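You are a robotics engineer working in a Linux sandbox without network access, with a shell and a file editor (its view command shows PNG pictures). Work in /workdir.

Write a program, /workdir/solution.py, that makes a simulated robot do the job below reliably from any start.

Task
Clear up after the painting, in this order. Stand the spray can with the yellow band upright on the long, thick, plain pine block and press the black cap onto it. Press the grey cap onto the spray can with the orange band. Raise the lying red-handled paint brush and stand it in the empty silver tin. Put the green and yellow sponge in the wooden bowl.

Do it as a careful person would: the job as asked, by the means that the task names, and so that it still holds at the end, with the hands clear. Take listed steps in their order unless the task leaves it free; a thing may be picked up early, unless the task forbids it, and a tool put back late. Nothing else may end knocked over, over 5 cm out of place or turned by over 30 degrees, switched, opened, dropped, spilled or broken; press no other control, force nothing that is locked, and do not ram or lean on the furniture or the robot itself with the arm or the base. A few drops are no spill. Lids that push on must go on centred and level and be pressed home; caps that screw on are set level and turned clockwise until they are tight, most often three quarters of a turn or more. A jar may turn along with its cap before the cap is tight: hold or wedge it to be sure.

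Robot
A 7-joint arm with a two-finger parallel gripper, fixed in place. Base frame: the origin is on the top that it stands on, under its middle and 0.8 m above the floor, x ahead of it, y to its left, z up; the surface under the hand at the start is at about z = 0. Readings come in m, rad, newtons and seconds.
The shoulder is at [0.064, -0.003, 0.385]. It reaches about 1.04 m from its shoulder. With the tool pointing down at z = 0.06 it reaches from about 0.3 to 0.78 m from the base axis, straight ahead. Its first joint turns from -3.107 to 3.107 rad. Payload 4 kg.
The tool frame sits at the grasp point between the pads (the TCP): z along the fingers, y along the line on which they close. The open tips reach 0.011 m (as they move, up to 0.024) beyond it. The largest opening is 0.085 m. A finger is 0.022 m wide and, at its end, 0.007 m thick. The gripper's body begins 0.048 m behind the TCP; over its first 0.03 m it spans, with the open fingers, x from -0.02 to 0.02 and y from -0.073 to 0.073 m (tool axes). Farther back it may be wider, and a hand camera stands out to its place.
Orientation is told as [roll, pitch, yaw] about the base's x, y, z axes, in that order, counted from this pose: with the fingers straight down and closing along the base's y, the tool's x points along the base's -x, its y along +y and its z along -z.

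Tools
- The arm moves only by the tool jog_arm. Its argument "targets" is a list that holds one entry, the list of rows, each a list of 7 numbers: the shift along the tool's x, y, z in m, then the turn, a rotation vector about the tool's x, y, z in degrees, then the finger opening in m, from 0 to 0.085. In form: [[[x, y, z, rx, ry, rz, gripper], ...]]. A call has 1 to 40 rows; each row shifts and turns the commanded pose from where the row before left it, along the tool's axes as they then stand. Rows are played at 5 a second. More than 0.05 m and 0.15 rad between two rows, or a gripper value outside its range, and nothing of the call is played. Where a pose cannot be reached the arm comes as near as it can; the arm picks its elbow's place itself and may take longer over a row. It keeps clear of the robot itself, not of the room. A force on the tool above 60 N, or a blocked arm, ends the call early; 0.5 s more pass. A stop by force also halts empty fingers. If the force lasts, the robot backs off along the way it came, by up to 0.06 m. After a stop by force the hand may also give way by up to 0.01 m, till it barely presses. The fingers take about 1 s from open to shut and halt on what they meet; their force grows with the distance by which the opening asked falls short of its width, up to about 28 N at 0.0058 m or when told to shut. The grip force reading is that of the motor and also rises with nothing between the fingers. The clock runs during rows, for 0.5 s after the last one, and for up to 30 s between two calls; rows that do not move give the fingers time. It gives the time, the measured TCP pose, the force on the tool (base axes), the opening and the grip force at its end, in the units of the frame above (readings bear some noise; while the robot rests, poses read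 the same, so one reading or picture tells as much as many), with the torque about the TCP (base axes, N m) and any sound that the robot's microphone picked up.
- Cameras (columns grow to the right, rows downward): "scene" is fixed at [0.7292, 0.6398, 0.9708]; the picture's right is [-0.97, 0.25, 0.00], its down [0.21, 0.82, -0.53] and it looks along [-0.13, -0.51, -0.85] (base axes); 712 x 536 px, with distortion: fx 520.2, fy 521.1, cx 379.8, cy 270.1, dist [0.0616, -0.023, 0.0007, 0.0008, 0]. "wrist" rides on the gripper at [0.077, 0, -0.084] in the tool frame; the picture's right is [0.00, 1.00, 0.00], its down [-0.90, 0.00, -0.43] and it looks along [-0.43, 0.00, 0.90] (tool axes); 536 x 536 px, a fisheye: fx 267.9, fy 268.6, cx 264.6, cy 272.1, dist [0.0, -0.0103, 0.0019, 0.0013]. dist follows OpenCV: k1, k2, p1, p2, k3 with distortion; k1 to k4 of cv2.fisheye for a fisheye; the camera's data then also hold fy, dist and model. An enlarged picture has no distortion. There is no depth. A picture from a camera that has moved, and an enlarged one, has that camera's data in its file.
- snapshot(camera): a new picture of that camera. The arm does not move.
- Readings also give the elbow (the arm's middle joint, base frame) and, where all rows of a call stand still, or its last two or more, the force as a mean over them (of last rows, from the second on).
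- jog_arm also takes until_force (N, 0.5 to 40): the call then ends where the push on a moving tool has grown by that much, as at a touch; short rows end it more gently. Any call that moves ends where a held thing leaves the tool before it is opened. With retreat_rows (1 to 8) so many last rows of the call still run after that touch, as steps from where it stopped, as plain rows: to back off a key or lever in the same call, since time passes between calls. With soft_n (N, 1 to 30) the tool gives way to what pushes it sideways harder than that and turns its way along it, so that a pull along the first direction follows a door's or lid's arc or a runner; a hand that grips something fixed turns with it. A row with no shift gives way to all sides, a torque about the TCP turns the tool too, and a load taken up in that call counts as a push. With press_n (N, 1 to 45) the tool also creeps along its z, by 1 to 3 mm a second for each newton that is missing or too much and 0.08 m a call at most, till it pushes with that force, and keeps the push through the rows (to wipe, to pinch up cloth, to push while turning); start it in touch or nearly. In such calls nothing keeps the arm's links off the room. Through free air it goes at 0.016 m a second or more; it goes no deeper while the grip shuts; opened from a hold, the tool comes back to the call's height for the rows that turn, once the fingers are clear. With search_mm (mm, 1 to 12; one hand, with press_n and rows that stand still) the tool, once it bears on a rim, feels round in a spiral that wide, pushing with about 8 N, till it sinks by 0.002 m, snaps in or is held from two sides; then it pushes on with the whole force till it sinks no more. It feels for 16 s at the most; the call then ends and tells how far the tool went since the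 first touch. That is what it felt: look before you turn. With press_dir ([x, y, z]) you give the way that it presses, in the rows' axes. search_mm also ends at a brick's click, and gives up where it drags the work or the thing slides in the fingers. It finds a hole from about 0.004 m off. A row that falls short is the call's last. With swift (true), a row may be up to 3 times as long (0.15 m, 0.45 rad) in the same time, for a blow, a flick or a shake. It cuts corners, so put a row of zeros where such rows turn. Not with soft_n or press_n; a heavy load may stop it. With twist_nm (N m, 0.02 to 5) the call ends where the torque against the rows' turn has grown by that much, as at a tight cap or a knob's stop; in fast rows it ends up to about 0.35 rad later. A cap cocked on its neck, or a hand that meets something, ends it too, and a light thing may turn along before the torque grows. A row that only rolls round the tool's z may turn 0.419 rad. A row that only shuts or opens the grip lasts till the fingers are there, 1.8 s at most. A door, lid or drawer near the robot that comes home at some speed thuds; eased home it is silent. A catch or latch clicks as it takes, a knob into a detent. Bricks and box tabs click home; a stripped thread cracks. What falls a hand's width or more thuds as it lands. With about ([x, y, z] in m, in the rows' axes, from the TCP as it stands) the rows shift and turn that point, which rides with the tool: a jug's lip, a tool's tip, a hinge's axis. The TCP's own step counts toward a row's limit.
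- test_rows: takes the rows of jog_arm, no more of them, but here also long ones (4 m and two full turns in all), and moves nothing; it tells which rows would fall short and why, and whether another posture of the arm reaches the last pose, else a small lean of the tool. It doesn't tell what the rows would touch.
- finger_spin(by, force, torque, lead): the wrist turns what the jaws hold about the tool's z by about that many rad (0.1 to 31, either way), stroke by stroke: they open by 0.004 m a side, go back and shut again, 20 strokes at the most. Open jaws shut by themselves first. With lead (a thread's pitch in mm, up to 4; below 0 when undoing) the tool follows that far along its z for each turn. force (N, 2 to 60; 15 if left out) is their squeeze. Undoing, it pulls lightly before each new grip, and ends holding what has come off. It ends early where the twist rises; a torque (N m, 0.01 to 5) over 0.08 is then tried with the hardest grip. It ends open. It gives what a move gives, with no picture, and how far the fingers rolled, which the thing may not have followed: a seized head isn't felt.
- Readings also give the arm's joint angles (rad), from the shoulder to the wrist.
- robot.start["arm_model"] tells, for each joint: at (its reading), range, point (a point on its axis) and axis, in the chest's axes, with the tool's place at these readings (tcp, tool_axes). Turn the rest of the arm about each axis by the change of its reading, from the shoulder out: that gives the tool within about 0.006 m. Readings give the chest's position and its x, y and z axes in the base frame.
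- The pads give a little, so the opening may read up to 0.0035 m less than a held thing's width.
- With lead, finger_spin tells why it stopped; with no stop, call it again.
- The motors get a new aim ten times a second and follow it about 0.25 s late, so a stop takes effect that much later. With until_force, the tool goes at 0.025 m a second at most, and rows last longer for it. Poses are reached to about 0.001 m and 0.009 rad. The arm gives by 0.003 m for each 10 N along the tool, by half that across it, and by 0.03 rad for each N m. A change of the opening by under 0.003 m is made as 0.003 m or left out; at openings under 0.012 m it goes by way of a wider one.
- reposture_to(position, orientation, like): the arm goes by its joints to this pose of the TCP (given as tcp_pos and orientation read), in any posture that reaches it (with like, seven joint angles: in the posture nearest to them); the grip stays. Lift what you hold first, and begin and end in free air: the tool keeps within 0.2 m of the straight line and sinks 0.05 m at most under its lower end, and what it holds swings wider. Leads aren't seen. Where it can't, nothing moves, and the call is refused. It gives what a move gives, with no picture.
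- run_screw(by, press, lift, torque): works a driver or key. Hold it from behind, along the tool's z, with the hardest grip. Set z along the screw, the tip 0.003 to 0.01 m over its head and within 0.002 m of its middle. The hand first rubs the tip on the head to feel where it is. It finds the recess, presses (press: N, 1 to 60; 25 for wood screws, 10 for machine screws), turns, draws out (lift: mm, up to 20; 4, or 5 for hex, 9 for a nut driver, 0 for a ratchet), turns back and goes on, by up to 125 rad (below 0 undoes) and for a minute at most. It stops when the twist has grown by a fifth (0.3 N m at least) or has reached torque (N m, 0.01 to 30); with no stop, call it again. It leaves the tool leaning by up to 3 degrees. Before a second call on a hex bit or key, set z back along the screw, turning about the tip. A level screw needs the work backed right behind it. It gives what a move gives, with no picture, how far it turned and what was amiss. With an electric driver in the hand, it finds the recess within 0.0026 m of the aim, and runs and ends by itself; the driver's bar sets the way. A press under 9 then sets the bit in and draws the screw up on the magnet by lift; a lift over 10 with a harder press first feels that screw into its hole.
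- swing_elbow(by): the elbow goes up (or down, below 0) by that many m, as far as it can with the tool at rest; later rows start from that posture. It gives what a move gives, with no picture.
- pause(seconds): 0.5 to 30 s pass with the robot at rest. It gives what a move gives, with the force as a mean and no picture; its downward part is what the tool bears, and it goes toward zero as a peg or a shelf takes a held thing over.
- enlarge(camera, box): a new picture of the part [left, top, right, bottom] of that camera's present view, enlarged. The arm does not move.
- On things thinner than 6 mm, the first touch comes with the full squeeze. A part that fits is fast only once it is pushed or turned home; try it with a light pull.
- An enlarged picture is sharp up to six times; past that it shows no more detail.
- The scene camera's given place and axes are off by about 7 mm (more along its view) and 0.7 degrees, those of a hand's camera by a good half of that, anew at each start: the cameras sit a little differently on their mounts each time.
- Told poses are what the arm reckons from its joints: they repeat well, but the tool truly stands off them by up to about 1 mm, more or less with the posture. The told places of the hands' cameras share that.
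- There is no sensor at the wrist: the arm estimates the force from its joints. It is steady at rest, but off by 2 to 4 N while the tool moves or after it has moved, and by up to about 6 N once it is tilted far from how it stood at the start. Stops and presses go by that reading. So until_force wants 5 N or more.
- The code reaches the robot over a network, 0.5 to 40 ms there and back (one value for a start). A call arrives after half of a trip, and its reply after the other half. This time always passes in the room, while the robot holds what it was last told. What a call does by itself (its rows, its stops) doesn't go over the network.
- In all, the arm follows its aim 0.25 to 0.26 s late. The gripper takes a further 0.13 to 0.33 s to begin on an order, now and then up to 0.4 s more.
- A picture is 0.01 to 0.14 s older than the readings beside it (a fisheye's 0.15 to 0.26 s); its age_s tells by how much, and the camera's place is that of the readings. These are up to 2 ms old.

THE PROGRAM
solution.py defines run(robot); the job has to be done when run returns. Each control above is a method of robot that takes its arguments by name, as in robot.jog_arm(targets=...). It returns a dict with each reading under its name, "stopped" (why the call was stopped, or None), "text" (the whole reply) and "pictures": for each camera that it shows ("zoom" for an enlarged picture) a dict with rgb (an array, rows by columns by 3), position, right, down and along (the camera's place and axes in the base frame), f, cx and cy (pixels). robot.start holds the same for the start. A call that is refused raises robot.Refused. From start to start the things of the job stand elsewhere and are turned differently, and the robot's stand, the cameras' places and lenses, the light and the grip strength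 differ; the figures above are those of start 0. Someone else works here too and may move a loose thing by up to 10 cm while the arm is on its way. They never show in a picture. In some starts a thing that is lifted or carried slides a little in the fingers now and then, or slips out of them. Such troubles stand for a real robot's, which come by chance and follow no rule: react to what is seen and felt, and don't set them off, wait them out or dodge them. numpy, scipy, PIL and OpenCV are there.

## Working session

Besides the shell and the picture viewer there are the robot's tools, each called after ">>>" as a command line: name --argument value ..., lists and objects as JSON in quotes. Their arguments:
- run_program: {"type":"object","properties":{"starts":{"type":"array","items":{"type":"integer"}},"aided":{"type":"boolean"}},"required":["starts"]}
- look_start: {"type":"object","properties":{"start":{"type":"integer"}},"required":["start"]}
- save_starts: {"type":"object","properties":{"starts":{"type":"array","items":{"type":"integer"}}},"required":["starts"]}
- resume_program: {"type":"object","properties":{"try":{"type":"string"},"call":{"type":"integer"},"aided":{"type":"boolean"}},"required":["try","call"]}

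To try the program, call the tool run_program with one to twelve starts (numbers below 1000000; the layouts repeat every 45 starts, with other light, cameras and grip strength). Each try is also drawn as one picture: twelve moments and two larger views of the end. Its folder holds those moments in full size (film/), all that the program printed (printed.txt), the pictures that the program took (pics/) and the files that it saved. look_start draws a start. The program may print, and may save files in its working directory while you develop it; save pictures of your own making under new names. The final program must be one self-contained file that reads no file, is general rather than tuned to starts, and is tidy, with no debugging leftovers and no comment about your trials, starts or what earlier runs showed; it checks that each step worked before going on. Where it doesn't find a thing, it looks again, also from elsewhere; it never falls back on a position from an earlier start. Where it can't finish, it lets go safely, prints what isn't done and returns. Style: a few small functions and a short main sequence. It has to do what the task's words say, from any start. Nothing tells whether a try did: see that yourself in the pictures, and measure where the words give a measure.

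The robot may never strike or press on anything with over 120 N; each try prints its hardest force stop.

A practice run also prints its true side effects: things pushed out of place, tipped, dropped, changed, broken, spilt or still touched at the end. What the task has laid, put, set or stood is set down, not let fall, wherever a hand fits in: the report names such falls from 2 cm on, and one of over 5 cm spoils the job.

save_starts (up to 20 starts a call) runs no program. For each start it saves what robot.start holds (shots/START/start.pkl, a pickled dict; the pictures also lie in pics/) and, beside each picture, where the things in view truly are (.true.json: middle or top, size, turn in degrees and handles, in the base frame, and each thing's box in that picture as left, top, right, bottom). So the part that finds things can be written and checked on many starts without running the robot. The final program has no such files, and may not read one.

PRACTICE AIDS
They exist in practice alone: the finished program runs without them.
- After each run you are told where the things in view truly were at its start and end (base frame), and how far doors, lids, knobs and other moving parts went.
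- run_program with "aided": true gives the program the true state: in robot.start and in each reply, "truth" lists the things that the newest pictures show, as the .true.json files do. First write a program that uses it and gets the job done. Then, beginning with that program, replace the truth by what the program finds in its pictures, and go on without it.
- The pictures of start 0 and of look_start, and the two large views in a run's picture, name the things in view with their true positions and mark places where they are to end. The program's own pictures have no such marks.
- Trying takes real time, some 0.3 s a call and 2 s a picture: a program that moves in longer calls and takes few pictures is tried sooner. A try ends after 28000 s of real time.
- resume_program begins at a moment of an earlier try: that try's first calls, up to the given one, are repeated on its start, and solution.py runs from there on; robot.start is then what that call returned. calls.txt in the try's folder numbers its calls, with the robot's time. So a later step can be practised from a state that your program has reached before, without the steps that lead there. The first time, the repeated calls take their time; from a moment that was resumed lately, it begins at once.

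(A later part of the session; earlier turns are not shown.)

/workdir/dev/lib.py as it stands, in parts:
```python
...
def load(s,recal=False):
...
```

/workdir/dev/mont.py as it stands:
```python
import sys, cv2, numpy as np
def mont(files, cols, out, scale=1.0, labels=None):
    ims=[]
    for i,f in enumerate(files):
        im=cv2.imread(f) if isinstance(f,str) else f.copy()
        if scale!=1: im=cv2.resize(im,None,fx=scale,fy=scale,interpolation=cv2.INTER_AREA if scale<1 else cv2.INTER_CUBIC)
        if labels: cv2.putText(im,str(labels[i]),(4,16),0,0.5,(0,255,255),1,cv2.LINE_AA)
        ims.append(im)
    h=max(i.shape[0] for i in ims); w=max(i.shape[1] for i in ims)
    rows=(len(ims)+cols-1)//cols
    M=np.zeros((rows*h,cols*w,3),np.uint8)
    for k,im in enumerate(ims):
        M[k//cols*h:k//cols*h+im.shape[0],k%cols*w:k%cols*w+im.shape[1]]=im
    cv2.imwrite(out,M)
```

```bash
cd /workdir && cat parts/30_view.py parts/35_find.py
```

```text
# ---------------------------------------------------------------- pictures

OPPONENTS = np.float32([[1 / 3, 1, 0], [1 / 3, -1, 1], [1 / 3, 0, -1]])


@dataclass
class Camera:
    """What has been learnt of a camera: its true pose in the frame of its told one, and how it shows the bench."""
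    fix: np.ndarray
    bench: np.ndarray


class View:
    """A picture with its camera; the balls `hidden_by` cover the parts of it that don't count."""

    def __init__(self, picture, camera, hidden_by):
        self.rgb, self.camera, self.fields = picture["rgb"], camera, {}
        self.told = frame(picture["position"], turn_of(np.c_[picture["right"], picture["down"], picture["along"]]))
        self.focal = np.array([picture["f"], picture.get("fy", picture["f"])])
        self.centre = np.array([picture["cx"], picture["cy"]])
        self.fisheye = picture.get("model") == "fisheye"
        self.dist = np.array(picture.get("dist", np.zeros(5)), float)
        self.mask = self.unhidden(hidden_by)
        self.tones = np.log(self.rgb.astype(np.float32) + 12) @ OPPONENTS

    @property
    def pose(self):
        return self.told @ self.camera.fix

    @property
    def eye(self):
        return self.pose[:3, 3]

    def pixels(self, points):
        """Where points of the base frame fall in the picture."""
        pose = self.pose
        x, y, z = np.moveaxis((points - pose[:3, 3]) @ pose[:3, :3], -1, 0)
        k = self.dist
        if self.fisheye:
            off = np.hypot(x, y) + 1e-9
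            angle = np.arctan2(off, z)
            s = angle * angle
            scale = angle * (1 + s * (k[0] + s * (k[1] + s * (k[2] + s * k[3])))) / off
            x, y = x * scale, y * scale
        else:
            x, y = x / np.maximum(z, 1e-3), y / np.maximum(z, 1e-3)
            s = np.minimum(x * x + y * y, 1.5)
            scale = 1 + s * (k[0] + s * (k[1] + s * k[4]))
            x, y = (x * scale + 2 * k[2] * x * y + k[3] * (s + 2 * x * x),
                    y * scale + 2 * k[3] * x * y + k[2] * (s + 2 * y * y))
        return np.stack([x, y], -1) * self.focal + self.centre

    def unhidden(self, balls):
        """Mask of the pixels that show the room: inside the lens's circle and not behind these balls."""
        mask = np.zeros(self.rgb.shape[:2], np.uint8)
        mask[2:-2, 2:-2] = 1
        if self.fisheye:
            rows, columns = np.indices(mask.shape)
            mask[np.hypot(columns - self.centre[0], rows - self.centre[1]) > 1.05 * self.focal[0]] = 0
        around = np.linspace(0, 2 * np.pi, 24)[:, None]
        for ball in balls:
            way, distance = unit(ball[:3] - self.eye), np.linalg.norm(ball[:3] - self.eye)
            if distance > 1.2 * ball[3] and way @ self.pose[:3, 2] > 0.3:
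                side = unit(np.cross(way, self.pose[:3, 1]))
                ring = np.cos(around) * side + np.sin(around) * np.cross(way, side)
                rim = self.pixels(self.eye + way + np.tan(np.arcsin(ball[3] / distance)) * ring)
                cv2.fillPoly(mask, [np.clip(rim, -5000, 5000).astype(np.int32)], 0)
        return mask

    def sample(self, image, points, smooth=True):
        """An image of this view, read where the points fall; 0 outside it."""
        pixels = self.pixels(points).astype(np.float32)
        return read(image, pixels, smooth)

    def contours(self, blur):
        """Strength and doubled direction of the picture's edges at a blur (in pixels), and the mask."""
        blur = 0.8 * 2 ** int(np.clip(np.round(np.log2(blur / 0.8)), 0, 4))
        if blur not in self.fields:
            soft = cv2.GaussianBlur(self.rgb @ OPPONENTS, (0, 0), blur)
            dy, dx = np.gradient(soft * np.float32(2.5 * np.hypot(blur, 1) / np.exp(self.camera.bench[0])), axis=(0, 1))
            xx, yy, xy = (dx * dx).sum(2), (dy * dy).sum(2), (dx * dy).sum(2)
            nearby = cv2.dilate(xx + yy, np.ones((2 * int(blur + 1.5) + 1,) * 2)) + np.float32(0.1 ** 2)
            self.fields[blur] = np.dstack([(yy - xx) / nearby, -2 * xy / nearby, np.ones_like(xx)]) * self.mask[..., None]
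        return self.fields[blur]


def read(image, pixels, smooth=True):
    """An image's values at an array of (column, row) places."""
    flat = np.asarray(pixels, np.float32).reshape(-1, 2)
    padded = np.vstack([flat, np.zeros((512 - len(flat) % 512, 2), np.float32)]).reshape(-1, 512, 2)
    values = cv2.remap(image, padded, None, cv2.INTER_LINEAR if smooth else cv2.INTER_NEAREST)
    return values.reshape(-1, *image.shape[2:])[:len(flat)].reshape(*pixels.shape[:-1], *image.shape[2:])


def grain(rgb, width):
    """The fine texture of a picture, freed of its brightness."""
    light = np.log(cv2.cvtColor(rgb, cv2.COLOR_RGB2GRAY).astype(np.float32) + 10)
    return light - cv2.GaussianBlur(light, (0, 0), width)


def nearness(view, other, rays):
    """Inverse distance along rays of a view, by stereo with another; NaN where the two don't match."""
    step, span = 1 / 270, 112
    base, length = unit(other.eye - view.eye), np.linalg.norm(other.eye - view.eye)
    side = unit(np.cross(view.pose[:3, 2], base))
    ahead = np.cross(base, side)
    along, around = np.arange(-1.1 - span * step, 1.1, step), np.arange(-1.1, 1.1, step)[:, None, None]
    grid = np.sin(along)[:, None] * base + np.cos(along)[:, None] * (np.cos(around) * ahead + np.sin(around) * side)
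    pair = [np.clip(128 + 350 * v.sample(grain(v.rgb, 4) * v.mask, v.eye + grid), 0, 255).astype(np.uint8)
            for v in (view, other)]
    matcher = cv2.StereoSGBM_create(0, span, 5, P1=200, P2=1600, disp12MaxDiff=1, uniquenessRatio=10,
                                    speckleWindowSize=60, speckleRange=1, mode=cv2.STEREO_SGBM_MODE_HH)
    angle = np.arcsin(rays @ base)
    where = np.stack([angle - along[0], np.arctan2(rays @ side, rays @ ahead) + 1.1], -1) / step
    parallax = read(matcher.compute(*pair).astype(np.float32), where, False) * step / 16
    inverse = np.sin(parallax) / (length * np.cos(angle - parallax))
    good = (parallax > 6 * step) & (other.sample(other.mask, view.eye + rays / (inverse[..., None] + 1e-6), False) > 0)
    return np.where(good, inverse, np.nan)


def surface(view, first, second):
    """The surface points of a view on which two stereo pairs agree."""
    x, y = np.meshgrid(*[np.arange(-1.04, 1.04, 1 / 200)] * 2)
    angle = np.hypot(x, y)
    rays = np.stack([x * np.sinc(angle / np.pi), y * np.sinc(angle / np.pi), np.cos(angle)], -1) @ view.pose[:3, :3].T
    a, b = nearness(view, first, rays), nearness(view, second, rays)
    good = (np.abs(a - b) < 0.05 + 0.015 * a) & (view.sample(view.mask, view.eye + rays, False) > 0)
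    labels, _ = ndimage.label(good)
    good &= np.bincount(labels.ravel())[labels] >= 12
    return view.eye + rays[good] * 2 / (a + b)[good, None]




def bench_matches(views, middle):
    """For each two views, the rays (in camera axes) on which both see the same spots of the bench's grain."""
    step = 0.0015
    x, y = np.meshgrid(*[np.arange(-0.65, 0.65, step)] * 2)
    grid = np.dstack([x, y, 0 * x]) + middle
    flats, masks = [], []
    for view in views:
        pixels = view.pixels(grid).astype(np.float32)
        steep = view.eye[2] > 0.55 * np.linalg.norm(grid - view.eye, axis=-1)
        masks.append(cv2.erode(cv2.remap(view.mask, pixels, None, cv2.INTER_NEAREST) * steep, np.ones((15, 15))))
        flat = cv2.GaussianBlur(grain(cv2.remap(view.rgb, pixels, None, cv2.INTER_CUBIC), 5), (0, 0), 1)
        flat /= np.sqrt(cv2.GaussianBlur(flat ** 2, (0, 0), 6) + 1e-5)
        flats.append(np.clip(128 + 50 * flat, 0, 255).astype(np.uint8))
    for i, j in itertools.combinations(range(len(views)), 2):
        here = np.argwhere((masks[i] & masks[j])[::20, ::20])[:, ::-1].astype(np.float32) * 20
        if len(here) >= 20:
            there, _, unlike = cv2.calcOpticalFlowPyrLK(flats[i], flats[j], here, None, winSize=(25, 25), maxLevel=2)
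            back = cv2.calcOpticalFlowPyrLK(flats[j], flats[i], there, None, winSize=(25, 25), maxLevel=2)[0]
            good = (np.hypot(*(back - here).T) < 0.5) & (np.hypot(*(there - here).T) < 20) & (unlike.ravel() < 26)
            yield [(view, unit(np.c_[spots[good] * step, np.zeros(good.sum())] + grid[0, 0] - view.eye)
                    @ view.pose[:3, :3]) for view, spots in ((views[i], here), (views[j], there))]


def calibrate(views, middle):
    """Correct the views' cameras so that all views agree on the bench top, and note its colour in each."""
    matches = list(bench_matches(views, middle))
    cameras = list({id(view.camera): view.camera for view in views}.values())

    def landing(view, rays):
        pose = view.pose
        rays = rays @ pose[:3, :3].T
        return pose[:2, 3] - rays[:, :2] * pose[2, 3] / rays[:, 2:]

    def misses(errors):
        for camera, error in zip(cameras, errors.reshape(-1, 6)):
            camera.fix = frame(error[:3], error[3:])
        return np.concatenate([(landing(*a) - landing(*b)).ravel() for a, b in matches] + [0.1 * errors])

    errors = np.zeros(6 * len(cameras))
    for tolerance in (0.003, 0.0007):
        errors = least_squares(misses, errors, loss="cauchy", f_scale=tolerance).x
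    misses(errors)
    spots = middle + grid_of(0.3, 0.02)
    for camera in cameras:
        camera.bench = np.median(np.vstack([view.sample(view.tones, spots)[view.sample(view.mask, spots, False) > 0]
                                            for view in views if view.camera is camera]), axis=0)
# ---------------------------------------------------------------- finding things

# Brightness, redness and yellowness against the bench's (as logarithms), and how far each may be off.
PAINTS = {"white": ([0.6, -0.27, -0.43], [0.35, 0.08, 0.1]), "grey": ([0.1, -0.26, -0.44], [0.3, 0.08, 0.12]),
          "black": ([-0.85, -0.16, -0.36], [0.45, 0.13, 0.2]), "dark": ([-0.9, -0.19, -0.34], [0.38, 0.09, 0.15]),
          "yellow": ([-0.35, 0, 0.85], [0.35, 0.1, 0.35]), "orange": ([-0.15, 0.3, 0.33], [0.35, 0.14, 0.25]),
          "green": ([-0.45, -0.64, -0.16], [0.25, 0.2, 0.12]), "foam": ([-0.25, -0.03, 0.29], [0.3, 0.1, 0.18]),
          "red": ([-0.32, 0.58, -0.36], [0.35, 0.27, 0.18]), "pine": ([0.38, -0.12, -0.16], [0.2, 0.05, 0.07]),
          "wood": ([-0.22, 0.09, 0], [0.35, 0.12, 0.18])}
RANDOM = np.random.default_rng(0)


def paint_match(view, points, paints):
    """How well the view's colours at the points match the paints, and which of the points it shows."""
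    pixels = view.pixels(points)
    off = (read(view.tones, pixels) - view.camera.bench - paints[..., 0, :]) / paints[..., 1, :]
    return 1 / (1 + np.sum(off * off, -1) / 4) ** 2, read(view.mask, pixels, False)


def likeness(shape, poses, views, tolerance):
    """For each pose, how well the shape's edges and paints match the views: about 1 at best, 0 at worst."""
    sums = np.zeros((2, 2, len(poses)))
    painted = np.flatnonzero((shape.paints != "") & (shape.areas > 0))
    paints = np.array([PAINTS[name] for name in shape.paints[painted]])

    def add(kind, owners, weights, match, shown):
        weights = weights * shown / (np.bincount(owners, weights, len(poses))[owners] + 1e-12)
        sums[kind] += [np.bincount(owners, weights * match, len(poses)), np.bincount(owners, weights, len(poses))]

    def placed(points, owners, which):
        return (points @ poses[:, :3, :3].transpose(0, 2, 1) + poses[:, None, :3, 3])[owners, which]

    for view in views:
        eyes = np.einsum("bi,bij->bj", view.eye - poses[:, :3, 3], poses[:, :3, :3])
        facing = eyes @ shape.normals.T - np.sum(shape.normals * shape.faces, 1)
        a, b = (facing > 0)[:, shape.sides[0]], (facing > 0)[:, shape.sides[1]]
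        owners, which = np.nonzero(((a != b) | (shape.marked & a)) & (shape.lengths > 0))
        pixels = view.pixels(placed(shape.edges, owners, which))
        dx, dy = (view.pixels(placed(shape.edges + shape.tangents / 20, owners, which)) - pixels).T
        field = read(view.contours(tolerance * view.focal[0] / np.median(np.linalg.norm(eyes, axis=1))), pixels)
        length = np.hypot(dx, dy) + 1e-9
        add(0, owners, length, (field[:, 0] * (dx * dx - dy * dy) + field[:, 1] * 2 * dx * dy) / length ** 2, field[:, 2])
        owners, which = np.nonzero(facing[:, painted] > 0)
        add(1, owners, (facing * shape.areas)[owners, painted[which]],
            *paint_match(view, placed(shape.faces[painted], owners, which), paints[which]))
    edges, colours = sums[:, 0] / (sums[:, 1] + 0.15)
    return np.sqrt(np.maximum(edges + 0.05, 0) * (colours + 0.1))


def refine(shape, pose, views, spread):
    """The best pose near a given one, and its likeness; `spread` tells the play along and about its axes."""
    spread = np.array(spread, float)
    while True:
        steps = RANDOM.normal(size=(90, 6)) * spread
        steps[0] = 0
        tolerance = max(spread[:3].max(), spread[3:].max() * shape.radius * 0.7)
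        scores = likeness(shape, pose @ frames(steps[:, :3], steps[:, 3:]), views, 0.7 * tolerance)
        step = np.average(steps[np.argsort(-scores)[:8]], axis=0, weights=np.arange(8, 0, -1))
        pose = pose @ frame(step[:3], step[3:])
        spread *= 0.7
        if tolerance < 0.0005:
            return pose, likeness(shape, pose[None], views, 0.0015)[0]


def search(shape, views, spots, count=4):
    """The likeliest few poses of a shape that stands on one of the spots, with their likeness, best first."""
    yaws = [0.0]
    if shape.symmetry:
        top = np.argmin(np.linalg.norm(shape.faces - shape.height * UP, axis=1))
        match, shown = np.stack([paint_match(view, spots + shape.height * UP, np.array(PAINTS[shape.paints[top]]))
                                 for view in views], 1)
        spots = spots[np.argsort(-(match * shown).sum(0) / (shown.sum(0) + 0.5))[:300]]
        yaws = np.arange(0, 2 * np.pi / shape.symmetry, np.pi / 16)
    poses = frames(np.repeat(spots, len(yaws), 0), np.outer(np.tile(yaws, len(spots)), UP))
    scores = np.concatenate([likeness(shape, part, views, 0.006) for part in np.array_split(poses, len(poses) // 400 + 1)])
    found = []
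    for _ in range(count):
        best = poses[np.argmax(scores)]
        scores[np.linalg.norm(poses[:, :3, 3] - best[:3, 3], axis=1) < 0.025] = -1
        found.append(refine(shape, best, views, [0.005, 0.005, 0, 0, 0, 0.07 * bool(shape.symmetry)]))
    return sorted(found, key=lambda item: -item[1])
```

```bash
cd /workdir && cat parts/40_hand.py parts/50_room.py dev/lib.py dev/lay.py dev/collect.py
```

```text
# ---------------------------------------------------------------- driving the robot

FINGERS_DOWN = np.diag([-1.0, 1.0, -1.0])


class Hand:
    """The robot's controls in terms of poses, with its last readings."""

    def __init__(self, robot):
        self.robot, self.reading, self.arm = robot, robot.start, Arm(robot.start)
        self.asked = OPEN

    @property
    def joints(self):
        return np.array(self.reading["joint angles"])

    @property
    def pose(self):
        turn = Rotation.from_euler("xyz", self.reading["orientation"]).as_matrix() @ FINGERS_DOWN
        return frame(self.reading["tcp_pos"], turn_of(turn))

    @property
    def opening(self):
        return self.reading["opening"]

    def jog(self, goal, pace=0.03, **options):
        """Go straight to a pose at `pace` m a row; returns why the call was stopped, if it was."""
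        begin = self.pose
        distance, angle = gap(begin, goal)
        count = min(int(max(distance / pace, angle / 0.09)) + 1, 38)
        step = [np.linalg.inv(between(begin, goal, k / count)) @ between(begin, goal, (k + 1) / count)
                for k in range(count)] + [np.eye(4)]
        rows = [[*s[:3, 3].tolist(), *np.degrees(turn_of(s)).tolist(), self.asked] for s in step]
        self.reading = self.robot.jog_arm(targets=[rows], **options)
        return self.reading["stopped"]

    def swing(self, joints):
        """Go to a posture along a straight line in joint space, piece by piece."""
        pieces = int(np.abs(joints - self.joints).max() / 0.7) + 1
        for posture in np.linspace(self.joints, joints, pieces + 1)[1:]:
            pose = self.arm.forward(posture)[0]
            angles = Rotation.from_matrix(pose[:3, :3] @ FINGERS_DOWN).as_euler("xyz")
            try:
                self.reading = self.robot.reposture_to(position=pose[:3, 3].tolist(), orientation=angles.tolist(),
                                                       like=posture.tolist())
            except self.robot.Refused as why:
                print('refused', np.round(posture, 2), why)
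                self.jog(pose)
            if self.reading["stopped"]:
                return self.reading["stopped"]
# ---------------------------------------------------------------- obstacles

SWEEP = np.array([0.7, 0.7, 0.3, 0.5, 0.25, 0.3, 0.12])  # m that the hand goes for a rad of each joint


def stand_points(arm):
    """The robot's own plate, column and pole."""
    def pillar(x, y, radius, top):
        turn, z = np.meshgrid(np.arange(0, 2 * np.pi, 0.3), np.arange(0.1, top, 0.015))
        return np.dstack([x + radius * np.cos(turn), y + radius * np.sin(turn), z]).reshape(-1, 3)

    plate = np.mgrid[-0.1:0.13:0.01, -0.15:0.23:0.01, 0.07:0.11:0.03].reshape(3, -1).T
    return np.vstack([plate, pillar(*arm.shoulder[:2], 0.05, 0.42), pillar(-0.06, 0.175, 0.045, 1.2)])


def solids(points):
    """Obstacle points from stereo points. What is low stands on the bench; what hangs high goes on up and back."""
    low = points[np.abs(points[:, 2]) < 0.07]
    cells, labels, counts = np.unique(np.round(low[:, :2] / 0.008) @ [1, 1j], return_inverse=True, return_counts=True)
    tops = np.c_[cells.real * 0.008, cells.imag * 0.008, ndimage.median(low[:, 2], labels, np.arange(len(cells)))]
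    found = np.vstack([tops[(counts >= 3) & (tops[:, 2] > 0.015)], thinned(points[points[:, 2] > 0.06], 0.008)])
    found = found[cKDTree(found).query(found, k=5)[0][:, -1] < 0.016]
    standing, hanging = found[found[:, 2] < 0.19], thinned(found[found[:, 2] > 0.46], 0.03)
    below = [standing * [1, 1, share] for share in (0.4, 0.6, 0.8)]
    beyond = [hanging + far * way for far in np.arange(0.03, 0.3, 0.03) for way in (UP, unit(hanging * [1, 1, 0]))]
    return np.vstack([found, thinned(np.vstack(below), 0.012), thinned(np.vstack(beyond), 0.03)])


@dataclass
class Way:
    """A straight-legged way down to a pose of the tool: the posture at its top and its stops from there on."""
    cost: float
    joints: np.ndarray
    stops: list


def strain(joints):
    """How awkward a posture is: a twisted wrist, or joints near their limits."""
    near_limits = [0.6 - joints[3], joints[3] - 2.25, abs(joints[5]) - 1.7, abs(joints[4]) - 2.5, abs(joints[6]) - 2.5]
    return 0.12 * abs(joints[4]) + 0.06 * abs(joints[6]) + 2 * np.maximum(near_limits, 0).sum()


class Room:
    """Where the things of the job and the obstacles are, and ways for the arm between them."""

    def __init__(self, arm):
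        self.arm, self.things = arm, {}
        self.clutter = cKDTree(stand_points(arm))

    def skin(self, name):
        return carry(self.things[name], SHAPES[name].skin)

    def map(self, points):
        """Take stereo points for the obstacles, less those that belong to the known things."""
        for name in self.things:
            skin = self.skin(name)
            apart = cKDTree(skin[:, :2]).query(points[:, :2], distance_upper_bound=0.03)[0]
            points = points[(apart > 0.018) | (points[:, 2] > skin[:, 2].max() + 0.03)]
        self.clutter = cKDTree(np.vstack([stand_points(self.arm), solids(points)]))

    def gauge(self, opening, load=(), without=()):
        """A function that tells how clear postures are, with this finger opening and these points in the hand."""
        hand = hand_balls(opening)
        balls = np.vstack([hand, np.c_[np.reshape(load, (-1, 3)), np.full(len(load), 0.003)]])
        skins = [self.skin(name) for name in self.things if name not in without]
        trees = [self.clutter] + [cKDTree(np.vstack(skins))] * bool(skins)

        def clearances(postures):
            body = np.array([self.arm.balls(joints, balls) for joints in postures])
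            places, radii = body[..., :3], body[..., 3]
            links = body.shape[1] - len(balls)
            apart = np.min([tree.query(places, distance_upper_bound=0.16)[0] for tree in trees], axis=0)
            apart[:, :links + len(hand)] = np.minimum(apart, places[..., 2] + 0.006)[:, :links + len(hand)]
            upper_arm = np.linalg.norm(places[:, links:, None] - places[:, None, :5], axis=-1).min(2) - 0.055
            apart[:, links:] = np.minimum(apart[:, links:], upper_arm)
            return np.minimum((apart - radii).min(1), 0.09)

        return clearances

    def way_to(self, poses, rise, gauge, limit=np.inf):
        """The best way to one of these tool poses, of which the last `rise` goes straight down; None if there is none."""
        ends = [(strain(joints), joints, pose) for pose in poses for joints in self.arm.postures(pose)]
        best = None
        for awkward, joints, pose in sorted(ends, key=lambda end: end[0]):
            if awkward > limit:
                break
            above, back = shifted(pose, rise * UP), unit(-pose[:3, 2] * [1, 1, 0] + 1e-3 * UP)
            descent = self.arm.follow(joints, above) if gauge([joints])[0] > 0.002 else None
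            for detour, away in enumerate((UP, unit(UP + back), unit(0.2 * UP + back)) if descent else ()):
                top = shifted(above, 0.08 * away)
                approach = self.arm.follow(descent[-1], top)
                if approach:
                    clear = gauge([joints] + descent + approach)
                    cost = awkward + 0.1 * detour + np.exp(-clear.min() / 0.012) + np.exp(-clear / 0.02).mean()
                    if clear.min() > 0.002 and clear[-1] > 0.012 and cost < limit:
                        stops = [top, between(top, above, 0.5)]
                        stops += [between(above, pose, s) for s in np.linspace(0, 1, int(rise / 0.045) + 2)]
                        best, limit = Way(cost, approach[-1], stops), cost
        return best

    def route(self, begin, end, gauge):
        """Postures by way of which the arm gets clear from one posture to another; None if it finds none."""
        floor = min(0.02, *(gauge([begin, end]) - 0.004))
        best, least = None, np.inf
        for attempt in range(240):
            lifts = np.abs(RANDOM.normal(size=(2, 1))) * [0, -0.25, 0, 0, 0, 0, 0]
            vias = begin + np.sort(RANDOM.uniform(size=(2, 1)), 0) * (end - begin) + lifts
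            vias = (vias + RANDOM.normal(size=(2, 7)) * [1, 1, 0, 2, 1, 2, 1] * attempt / 500)[:(attempt + 1) % 2 + 1]
            corners = [begin, *(vias if attempt else ()), end]
            if all(self.arm.within(via) for via in corners[1:-1]):
                path = np.vstack([np.linspace(a, b, int(np.abs(b - a) @ SWEEP / 0.03) + 2)
                                  for a, b in zip(corners, corners[1:])])
                clear = gauge(path)
                cost = np.exp(-clear / 0.02).sum() + 0.03 * len(path) + 0.2 * len(corners)
                if clear.min() > floor and cost < least:
                    best, least = corners[1:], cost
            if best and (attempt >= 30 or attempt == 0 and clear.min() > 0.05):
                break
        return best
import glob,sys,pickle,json,time
sys.path.insert(0,'/workdir/dev')
from mont import mont
for _f in sorted(glob.glob('/workdir/parts/[0-9]*.py')): exec(compile(open(_f).read(),_f,'exec'))
np.set_printoptions(precision=3,suppress=True,linewidth=200)
def start(s): return pickle.load(open(f'/workdir/shots/{s}/start.pkl','rb'))
def loadpic(f):
    p=json.load(open(f[:-4]+'.json')); p['rgb']=cv2.imread(f)[:,:,::-1].copy(); return p
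def plotcloud(P,yaw=-45,out='view/a.png',rng=(-.4,1.1,-.5,1.3),S=600,extra=None):
    Q=P@Rotation.from_euler('z',yaw,degrees=True).as_matrix()
    def draw(u,v,w,sel,rng):
        im=np.zeros((int((rng[3]-rng[2])*S),int((rng[1]-rng[0])*S),3),np.uint8)
        x=((u-rng[0])*S).astype(int);y=((rng[3]-v)*S).astype(int);ok=sel&(x>=0)&(y>=0)&(x<im.shape[1])&(y<im.shape[0])
        o=np.argsort(w[ok]);col=cv2.applyColorMap(np.clip(np.sqrt(np.clip(Q[ok,2][o],0,1)/0.7)*255+10,0,255).astype(np.uint8),cv2.COLORMAP_TURBO)[:,0]
        im[y[ok][o],x[ok][o]]=col
        for g in np.arange(-1,1.5,.1):
            xx=int((g-rng[0])*S);yy=int((rng[3]-g)*S)
            if 0<=xx<im.shape[1]: im[::6,xx]=120;cv2.putText(im,f'{g:.1f}',(xx,12),0,.4,(255,255,255))
            if 0<=yy<im.shape[0]: im[yy,::6]=120;cv2.putText(im,f'{g:.1f}',(0,yy),0,.4,(255,255,255))
        return im
    a=draw(Q[:,0],Q[:,1],Q[:,2],Q[:,2]>-.05,rng);b=draw(Q[:,0],Q[:,2],Q[:,1],(Q[:,1]<1.1)&(Q[:,1]>.25),(rng[0],rng[1],-.1,1.1))
    mont([a,b],2,out)
import os
def surveys():
    out={}
    for f in sorted(glob.glob('/workdir/runs/*/survey.pkl')):
        n=f.split('/')[-2]
        if int(n[:3])>=15 or n=='012_start1': out[int(n.split('start')[1])]=f
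    return out
NAMES={'black spray paint can':'yellow can','gray primer spray can':'orange can','pine offcut':'block','paint brush':'brush','brush tin':'tin','sponge':'sponge','wooden candy bowl':'bowl'}
def truths(D):
    T={};lids=[]
    for d in [x for t in D['tri'] for x in t]+D['scenes']:
        for t in d['truth'] or []:
            if t['name'] in NAMES:
                yaw=np.radians(t.get('yaw',0))
                if t['name']=='sponge':
                    c=np.array(t['corners'])[:,:2];e=max((c[1]-c[0],c[2]-c[1]),key=np.linalg.norm);yaw=np.arctan2(e[1],e[0])
                T[NAMES[t['name']]]=np.array([*t['centre'][:2],yaw])
            if t['name']=='lid' and not any(np.hypot(*(np.array(t['centre'][:2])-l))<.02 for l in lids): lids.append(np.array(t['centre'][:2]))
    if len(lids)==2:
        b=T['block'][:2];lids.sort(key=lambda l:np.linalg.norm(l-b));T['black cap']=np.r_[lids[0],0];T['grey cap']=np.r_[lids[1],0]
    return T
def load(s,recal=False):
    f=surveys()[s];D=pickle.load(open(f,'rb'));arm=Arm(D['start']);sc=D['start']['pictures']['scene']
    mid=sc['position']-sc['along']*sc['position'][2]/sc['along'][2]
    cams={k:Camera(np.eye(4),np.zeros(3)) for k in('wrist','scene')}
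    mk=lambda d:View(d['pic'],cams[d['cam']],arm.balls(d['q'],hand_balls(OPEN)))
    if recal or not os.path.exists(f+'.cal'):
        calibrate([mk(t[0]) for t in D['tri']]+[mk(d) for d in D['scenes'][-1:]],mid);pickle.dump({k:(c.fix,c.bench) for k,c in cams.items()},open(f+'.cal','wb'))
    cams={k:Camera(*v) for k,v in pickle.load(open(f+'.cal','rb')).items()}
    D.update(arm=arm,cams=cams,mid=mid,V=[[mk(d) for d in t] for t in D['tri']],S=[mk(d) for d in D['scenes']],T=truths(D))
    return D
def overlay(v,shape,pose,half=None,size=300,im=None):
    eye=carry(np.linalg.inv(pose),v.eye);fr=np.sum(shape.normals*(eye-shape.faces),1)>0;a,b=fr[shape.sides];vis=(a!=b)|(shape.marked&(a|b))
    A=v.pixels(carry(pose,shape.edges-shape.tangents/2))[vis];B=v.pixels(carry(pose,shape.edges+shape.tangents/2))[vis]
    c=(A.min(0)+A.max(0))/2;half=half or np.ptp(A,axis=0).max()*.7+4;k=size/2/half
    M=np.array([[k,0,size/2-k*c[0]],[0,k,size/2-k*c[1]]]);im=cv2.warpAffine((v.rgb[:,:,::-1]*(.6+.4*v.mask[...,None])).astype(np.uint8),M,(size,size),flags=cv2.INTER_CUBIC)
    for p,q in zip(A,B): cv2.line(im,tuple(((p*k+M[:,2])*16).astype(int)),tuple((((p+q)/2*k+M[:,2])*16).astype(int)),(255,255,0),1,16,4)
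    return im
def cloud(s):
    f=surveys()[s]+'.cloud'
    if not os.path.exists(f):
        D=load(s);P=[]
        for t in D['V']:
            p=surface(*t);P.append((p,np.linalg.norm(p-t[0].eye,axis=1)))
        pickle.dump((P,D['T']),open(f,'wb'))
    return pickle.load(open(f,'rb'))
from lib import *
def layout(s):
    tr=[]
    for c in ('scene','wrist'):
        T=json.load(open(f'shots/{s}/pics/000_{c}.true.json'));tr+=T if isinstance(T,list) else T.get('things',T)
    lids=[np.array(t['centre'][:2]) for t in tr if t['name']=='lid']
    try: T=truths(dict(tri=[[dict(truth=[t for t in tr if t['name']!='lid'])]],scenes=[]))
    except Exception as e: T={}
    return T,lids,tr
if __name__=='__main__':
    for s in range(45):
        T,lids,tr=layout(s);sh=np.array([.06,0]);o=[]
        for n in ('yellow can','block','orange can','brush','tin','sponge','bowl'):
            if n not in T: o.append('   -   ');continue
            d=T[n][:2]-sh;o.append(f'{np.hypot(*d):.2f}'+(f'/{np.degrees(wrap(T[n][2]-np.arctan2(d[1],d[0]))):4.0f}' if n in('brush','sponge') else ''))
        print(s,*o,[tuple(l.round(3).tolist()) for l in lids[:1]])


import pickle
def run(robot):
    h=Hand(robot);a=h.arm;sc=robot.start['pictures']['scene'];az0=a.heading(sc['position']-sc['along']*sc['position'][2]/sc['along'][2])
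    out=[];scenes=[];pts=np.array([[5.,5,5]]*4);tree=cKDTree(pts);log=[]
    def shot(cam='wrist'):
        v=robot.snapshot(camera=cam);return dict(pic=v['pictures'][cam],q=h.joints,tool=h.pose,truth=v.get('truth'),cam=cam)
    view=lambda d:View(d['pic'],d['cam'],np.eye(4),a.balls(d['q'],hand_balls(OPEN)))
    def clear(path):
        B=np.concatenate([a.balls(q,hand_balls(OPEN)) for q in path]);return (tree.query(B[:,:3],k=4)[0][:,-1]-B[:,3]).min()
    ST=[(0.05,.4,.5,-1.3,1.5),(0.1,.54,.49,0,1.2),(-.15,.42,.4,-.6,.35),(-.55,.4,.42,-.5,.45),(-.4,.68,.3,0,.9),(0,.7,.3,0,.9),(.4,.7,.3,0,.8),(.8,.66,.3,0,.7),(.8,.38,.4,0,.25),(.3,.38,.4,.4,.25)]
    u=np.array([-.9,0,-.43])*.045
    for k,(da,r,z,yaw,tilt) in enumerate(ST):
        T=aim(a.polar(az0+da,r,z),az0+da+yaw,tilt);q=a.postures(T)[0];side=[T@frame(u+[0,.045*s,0]) for s in (1,-1)]
        c=clear([*np.linspace(h.joints,q,20),*[a.postures(S)[0] for S in side]])
        log.append(f'{c:.2f}')
        if c<0.04: log[-1]+='x';continue
        st=h.swing(q);h.jog(T);tri=[shot()]
        if st: print('stopped',k,st)
        if k in(0,8): scenes.append(shot('scene'))
        for S in side: h.jog(S);tri.append(shot())
        P=surface(*map(view,tri));P=P[(np.linalg.norm(P-view(tri[0]).eye,axis=1)<0.8)&(P[:,2]>0.05)]
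        pts=np.vstack([pts,P]);tree=cKDTree(pts);out.append(tri)
    print(*log)
    pickle.dump(dict(tri=out,scenes=scenes,start=robot.start),open('survey.pkl','wb'))
```

View /workdir/start0/pics/000_scene.png

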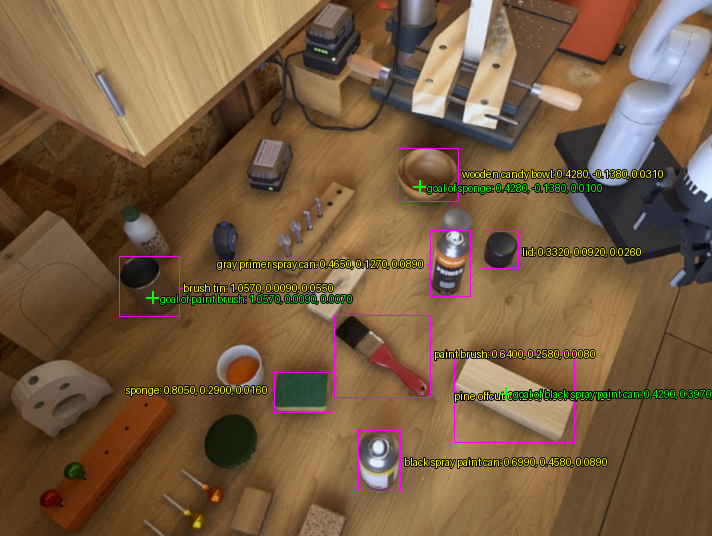

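```bash
cd /workdir && python dev/lay.py; cat dev/det0.py; python - <<'E'
import json
T=json.load(open('shots/16/pics/000_scene.true.json'))
T=T if isinstance(T,list) else T.get('things',T)
for t in T: print({k:v for k,v in t.items() if k in('name','centre','size','yaw','top')})
E
```

```text
0 0.79 0.54 0.42 0.63/ -80 1.00 0.80/ 143 0.39 [(0.332, 0.092)]
1 0.89 0.45 0.38 0.52/ -85 0.95 0.78/ 127 0.45 [(0.368, -0.028)]
2 0.89 0.37 0.45 0.59/  84 1.00 0.76/  99 0.45 []
3 0.86 0.36 0.57 0.61/   8 0.83 0.80/  33 0.48 []
4 0.78 0.52 0.45 0.61/  72 0.91 0.80/ 120 0.42 [(0.403, 0.007)]
5 0.60 0.34 0.63 0.75/ -69 0.85 0.84/  76 0.48 [(0.368, 0.127)]
6 0.83 0.46 0.47 0.63/-123 0.94 0.68/ 179 0.38 []
7 0.61 0.23 0.51 0.66/ -82 0.95 0.81/  34 0.48 [(0.332, 0.092)]
8 0.71 0.46 0.49 0.64/ 136 0.86 0.80/ 126 0.45 []
9 0.83 0.52 0.47 0.72/  92 0.82 0.88/-177 0.49 [(0.368, 0.127)]
10 0.81 0.48 0.55 0.64/ -97 0.68 0.79/ 160 0.39 [(0.403, 0.163)]
11 0.73 0.32 0.56 0.60/  42 0.85 0.83/  63 0.54 []
12 0.74 0.53 0.62 0.67/  20 0.90 0.85/-164 0.51 [(0.474, 0.078)]
13 0.73 0.46 0.42 0.65/ -73 0.96 0.74/  50 0.45 [(0.368, -0.028)]
14 0.55 0.39 0.57 0.50/   6 0.75 0.80/ 145 0.47 [(0.403, 0.007)]
15 0.86 0.51 0.42 0.62/-168 0.85 0.78/ 110 0.40 [(0.368, -0.028)]
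16 0.64 0.49 0.49 0.65/  -7 0.83 0.93/  71 0.48 [(0.368, 0.127)]
17 0.76 0.66 0.54 0.67/ 114 0.86 0.90/ 159 0.46 []
18 0.90 0.35 0.51 0.69/-176 0.66 0.73/  65 0.45 []
19 0.96 0.51 0.52 0.72/ -10 0.85 0.87/  14 0.26 [(0.368, 0.127)]
20 0.93 0.65 0.45 0.58/ 179 0.87 0.81/ 165 0.51 [(0.368, 0.127)]
21 0.78 0.28 0.35 0.45/ -75 0.98 0.69/  48 0.41 [(0.297, 0.057)]
22 0.72 0.41 0.59 0.70/ -90 0.79 0.81/  19 0.30 [(0.3, -0.17)]
23 0.65 0.39 0.58 0.43/  15 0.97 0.77/ 111 0.43 [(0.297, 0.057)]
24 0.92 0.69 0.56 0.72/  19 0.78 0.90/ 112 0.45 [(0.368, 0.127)]
25 0.90 0.33 0.44 0.69/ -62 0.92 0.82/  71 0.47 [(0.403, 0.007)]
26 0.90 0.46 0.39 0.55/ -86 0.84 0.75/  91 0.45 [(0.297, 0.057)]
27 0.98 0.56 0.57 0.67/-161 0.98 0.80/  56 0.54 []
28 0.72 0.58 0.56 0.71/  21 0.96 0.83/ 102 0.47 [(0.403, 0.163)]
29 0.81 0.51 0.50 0.64/ -98 0.77 0.80/  92 0.51 [(0.368, 0.127)]
30 0.68 0.28 0.45 0.58/  38 0.99 0.81/ 156 0.42 [(0.403, 0.007)]
31 0.59 0.37 0.37 0.49/ 108 0.97 0.61/ 178 0.47 [(0.368, -0.028)]
32 0.75 0.53 0.54 0.72/-162 1.00 0.91/ 174 0.48 []
33 0.94 0.26 0.46 0.62/ 111 1.02 0.71/  57 0.44 [(0.368, 0.127)]
34 0.90 0.53 0.46 0.65/ 132 0.89 0.80/  32 0.40 [(0.368, -0.028)]
35 0.64 0.46 0.44 0.53/ -70 0.78 0.74/ 115 0.34 []
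36 0.72 0.41 0.41 0.58/ -72 0.87 0.84/ 131 0.47 [(0.368, 0.127)]
37 0.83 0.38 0.56 0.69/ -62 1.00 0.81/ 171 0.48 [(0.438, 0.043)]
38 0.92 0.35 0.57 0.65/   8 0.93 0.77/  84 0.48 []
39 0.66 0.53 0.50 0.72/  95 0.97 0.84/  22 0.48 [(0.368, 0.127)]
40 0.65 0.27 0.63 0.71/ -80 1.00 0.80/ 135 0.49 []
41 0.77 0.38 0.52 0.64/ 119 0.92 0.73/  31 0.50 [(0.368, -0.028)]
42 0.73 0.62 0.57 0.75/-169 0.92 0.91/  87 0.45 [(0.368, 0.127)]
43 0.97 0.42 0.47 0.64/  16 0.93 0.76/ 180 0.52 [(0.438, 0.043)]
44 0.91 0.31 0.40 0.63/-155 0.76 0.74/-158 0.49 [(0.368, -0.028)]
from lib import *
from multiprocessing import Pool
cv2.setNumThreads(1)
def one(s):
    D=load(s);V=[t[0] for t in D['V']]+D['S'][-1:];a=D['arm'];g=grid_of(1.15,.01);az=a.heading(D['mid'])
    g=g[(np.hypot(*g[:,:2].T)>.17)&(np.abs(wrap(np.arctan2(g[:,1],g[:,0])-az))<1.5)]+[*a.shoulder[:2],0]
    out=[];t=time.time()
    for n,S in SHAPES.items():
        F=search(S,V,g);p=D['T'][n];e=[np.hypot(*(f[0][:2,3]-p[:2])) for f in F]
        good=[f for f,x in zip(F,e) if x<.012];bad=[f[1] for f,x in zip(F,e) if x>=.05]
        out.append((n,good[0][1] if good else 0,max(bad+[0]),(good[0][0][:2,3]-p[:2])*1e3 if good else np.zeros(2)+99))
    return s,out,time.time()-t
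if __name__=='__main__':
    print(*SHAPES,sep=' | ')
    for s,out,t in Pool(2).imap(one,[int(x) for x in sys.argv[1:]] or list(surveys())):
        print(f'{s:2} {t:3.0f}s',' | '.join(f'{g:.2f}/{b:.2f} {e[0]:4.1f},{e[1]:4.1f}' for n,g,b,e in out),flush=True)
{'name': 'black spray paint can', 'centre': [0.544, 0.415, 0.089], 'size': [0.066, 0.066, 0.179], 'yaw': -62.0}
{'name': 'pine offcut', 'centre': [0.358, 0.392, 0.019], 'size': [0.2, 0.07, 0.038], 'yaw': -135.0}
{'name': 'gray primer spray can', 'centre': [0.523, 0.168, 0.089], 'size': [0.066, 0.066, 0.179], 'yaw': -154.0}
{'name': 'paint brush', 'centre': [0.633, 0.316, 0.008], 'size': [0.22, 0.051, 0.017], 'yaw': 22.0}
{'name': 'brush tin', 'centre': [0.879, 0.122, 0.055], 'size': [0.076, 0.076, 0.11], 'yaw': -149.0}
{'name': 'sponge', 'centre': [0.739, 0.63, 0.016]}
{'name': 'wooden candy bowl', 'centre': [0.507, -0.18, 0.031], 'size': [0.14, 0.136, 0.061], 'yaw': -19.0}
{'name': 'front clamp handle', 'centre': [0.24, -0.096, 0.24]}
{'name': 'lid', 'centre': [0.368, 0.127, 0.026], 'size': [0.066, 0.066, 0.051], 'yaw': -135.0}
{'name': 'lid', 'centre': [0.438, 0.042, 0.026], 'size': [0.066, 0.066, 0.051], 'yaw': -135.0}
{'name': 'handscrew jaw', 'centre': [0.306, -0.181, 0.236]}
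{'name': 'wooden handscrew clamp', 'centre': [0.368, -0.248, 0.236], 'size': [0.339, 0.105, 0.052], 'yaw': -135.0}
{'name': 'rear clamp handle', 'centre': [0.528, -0.229, 0.24]}
```

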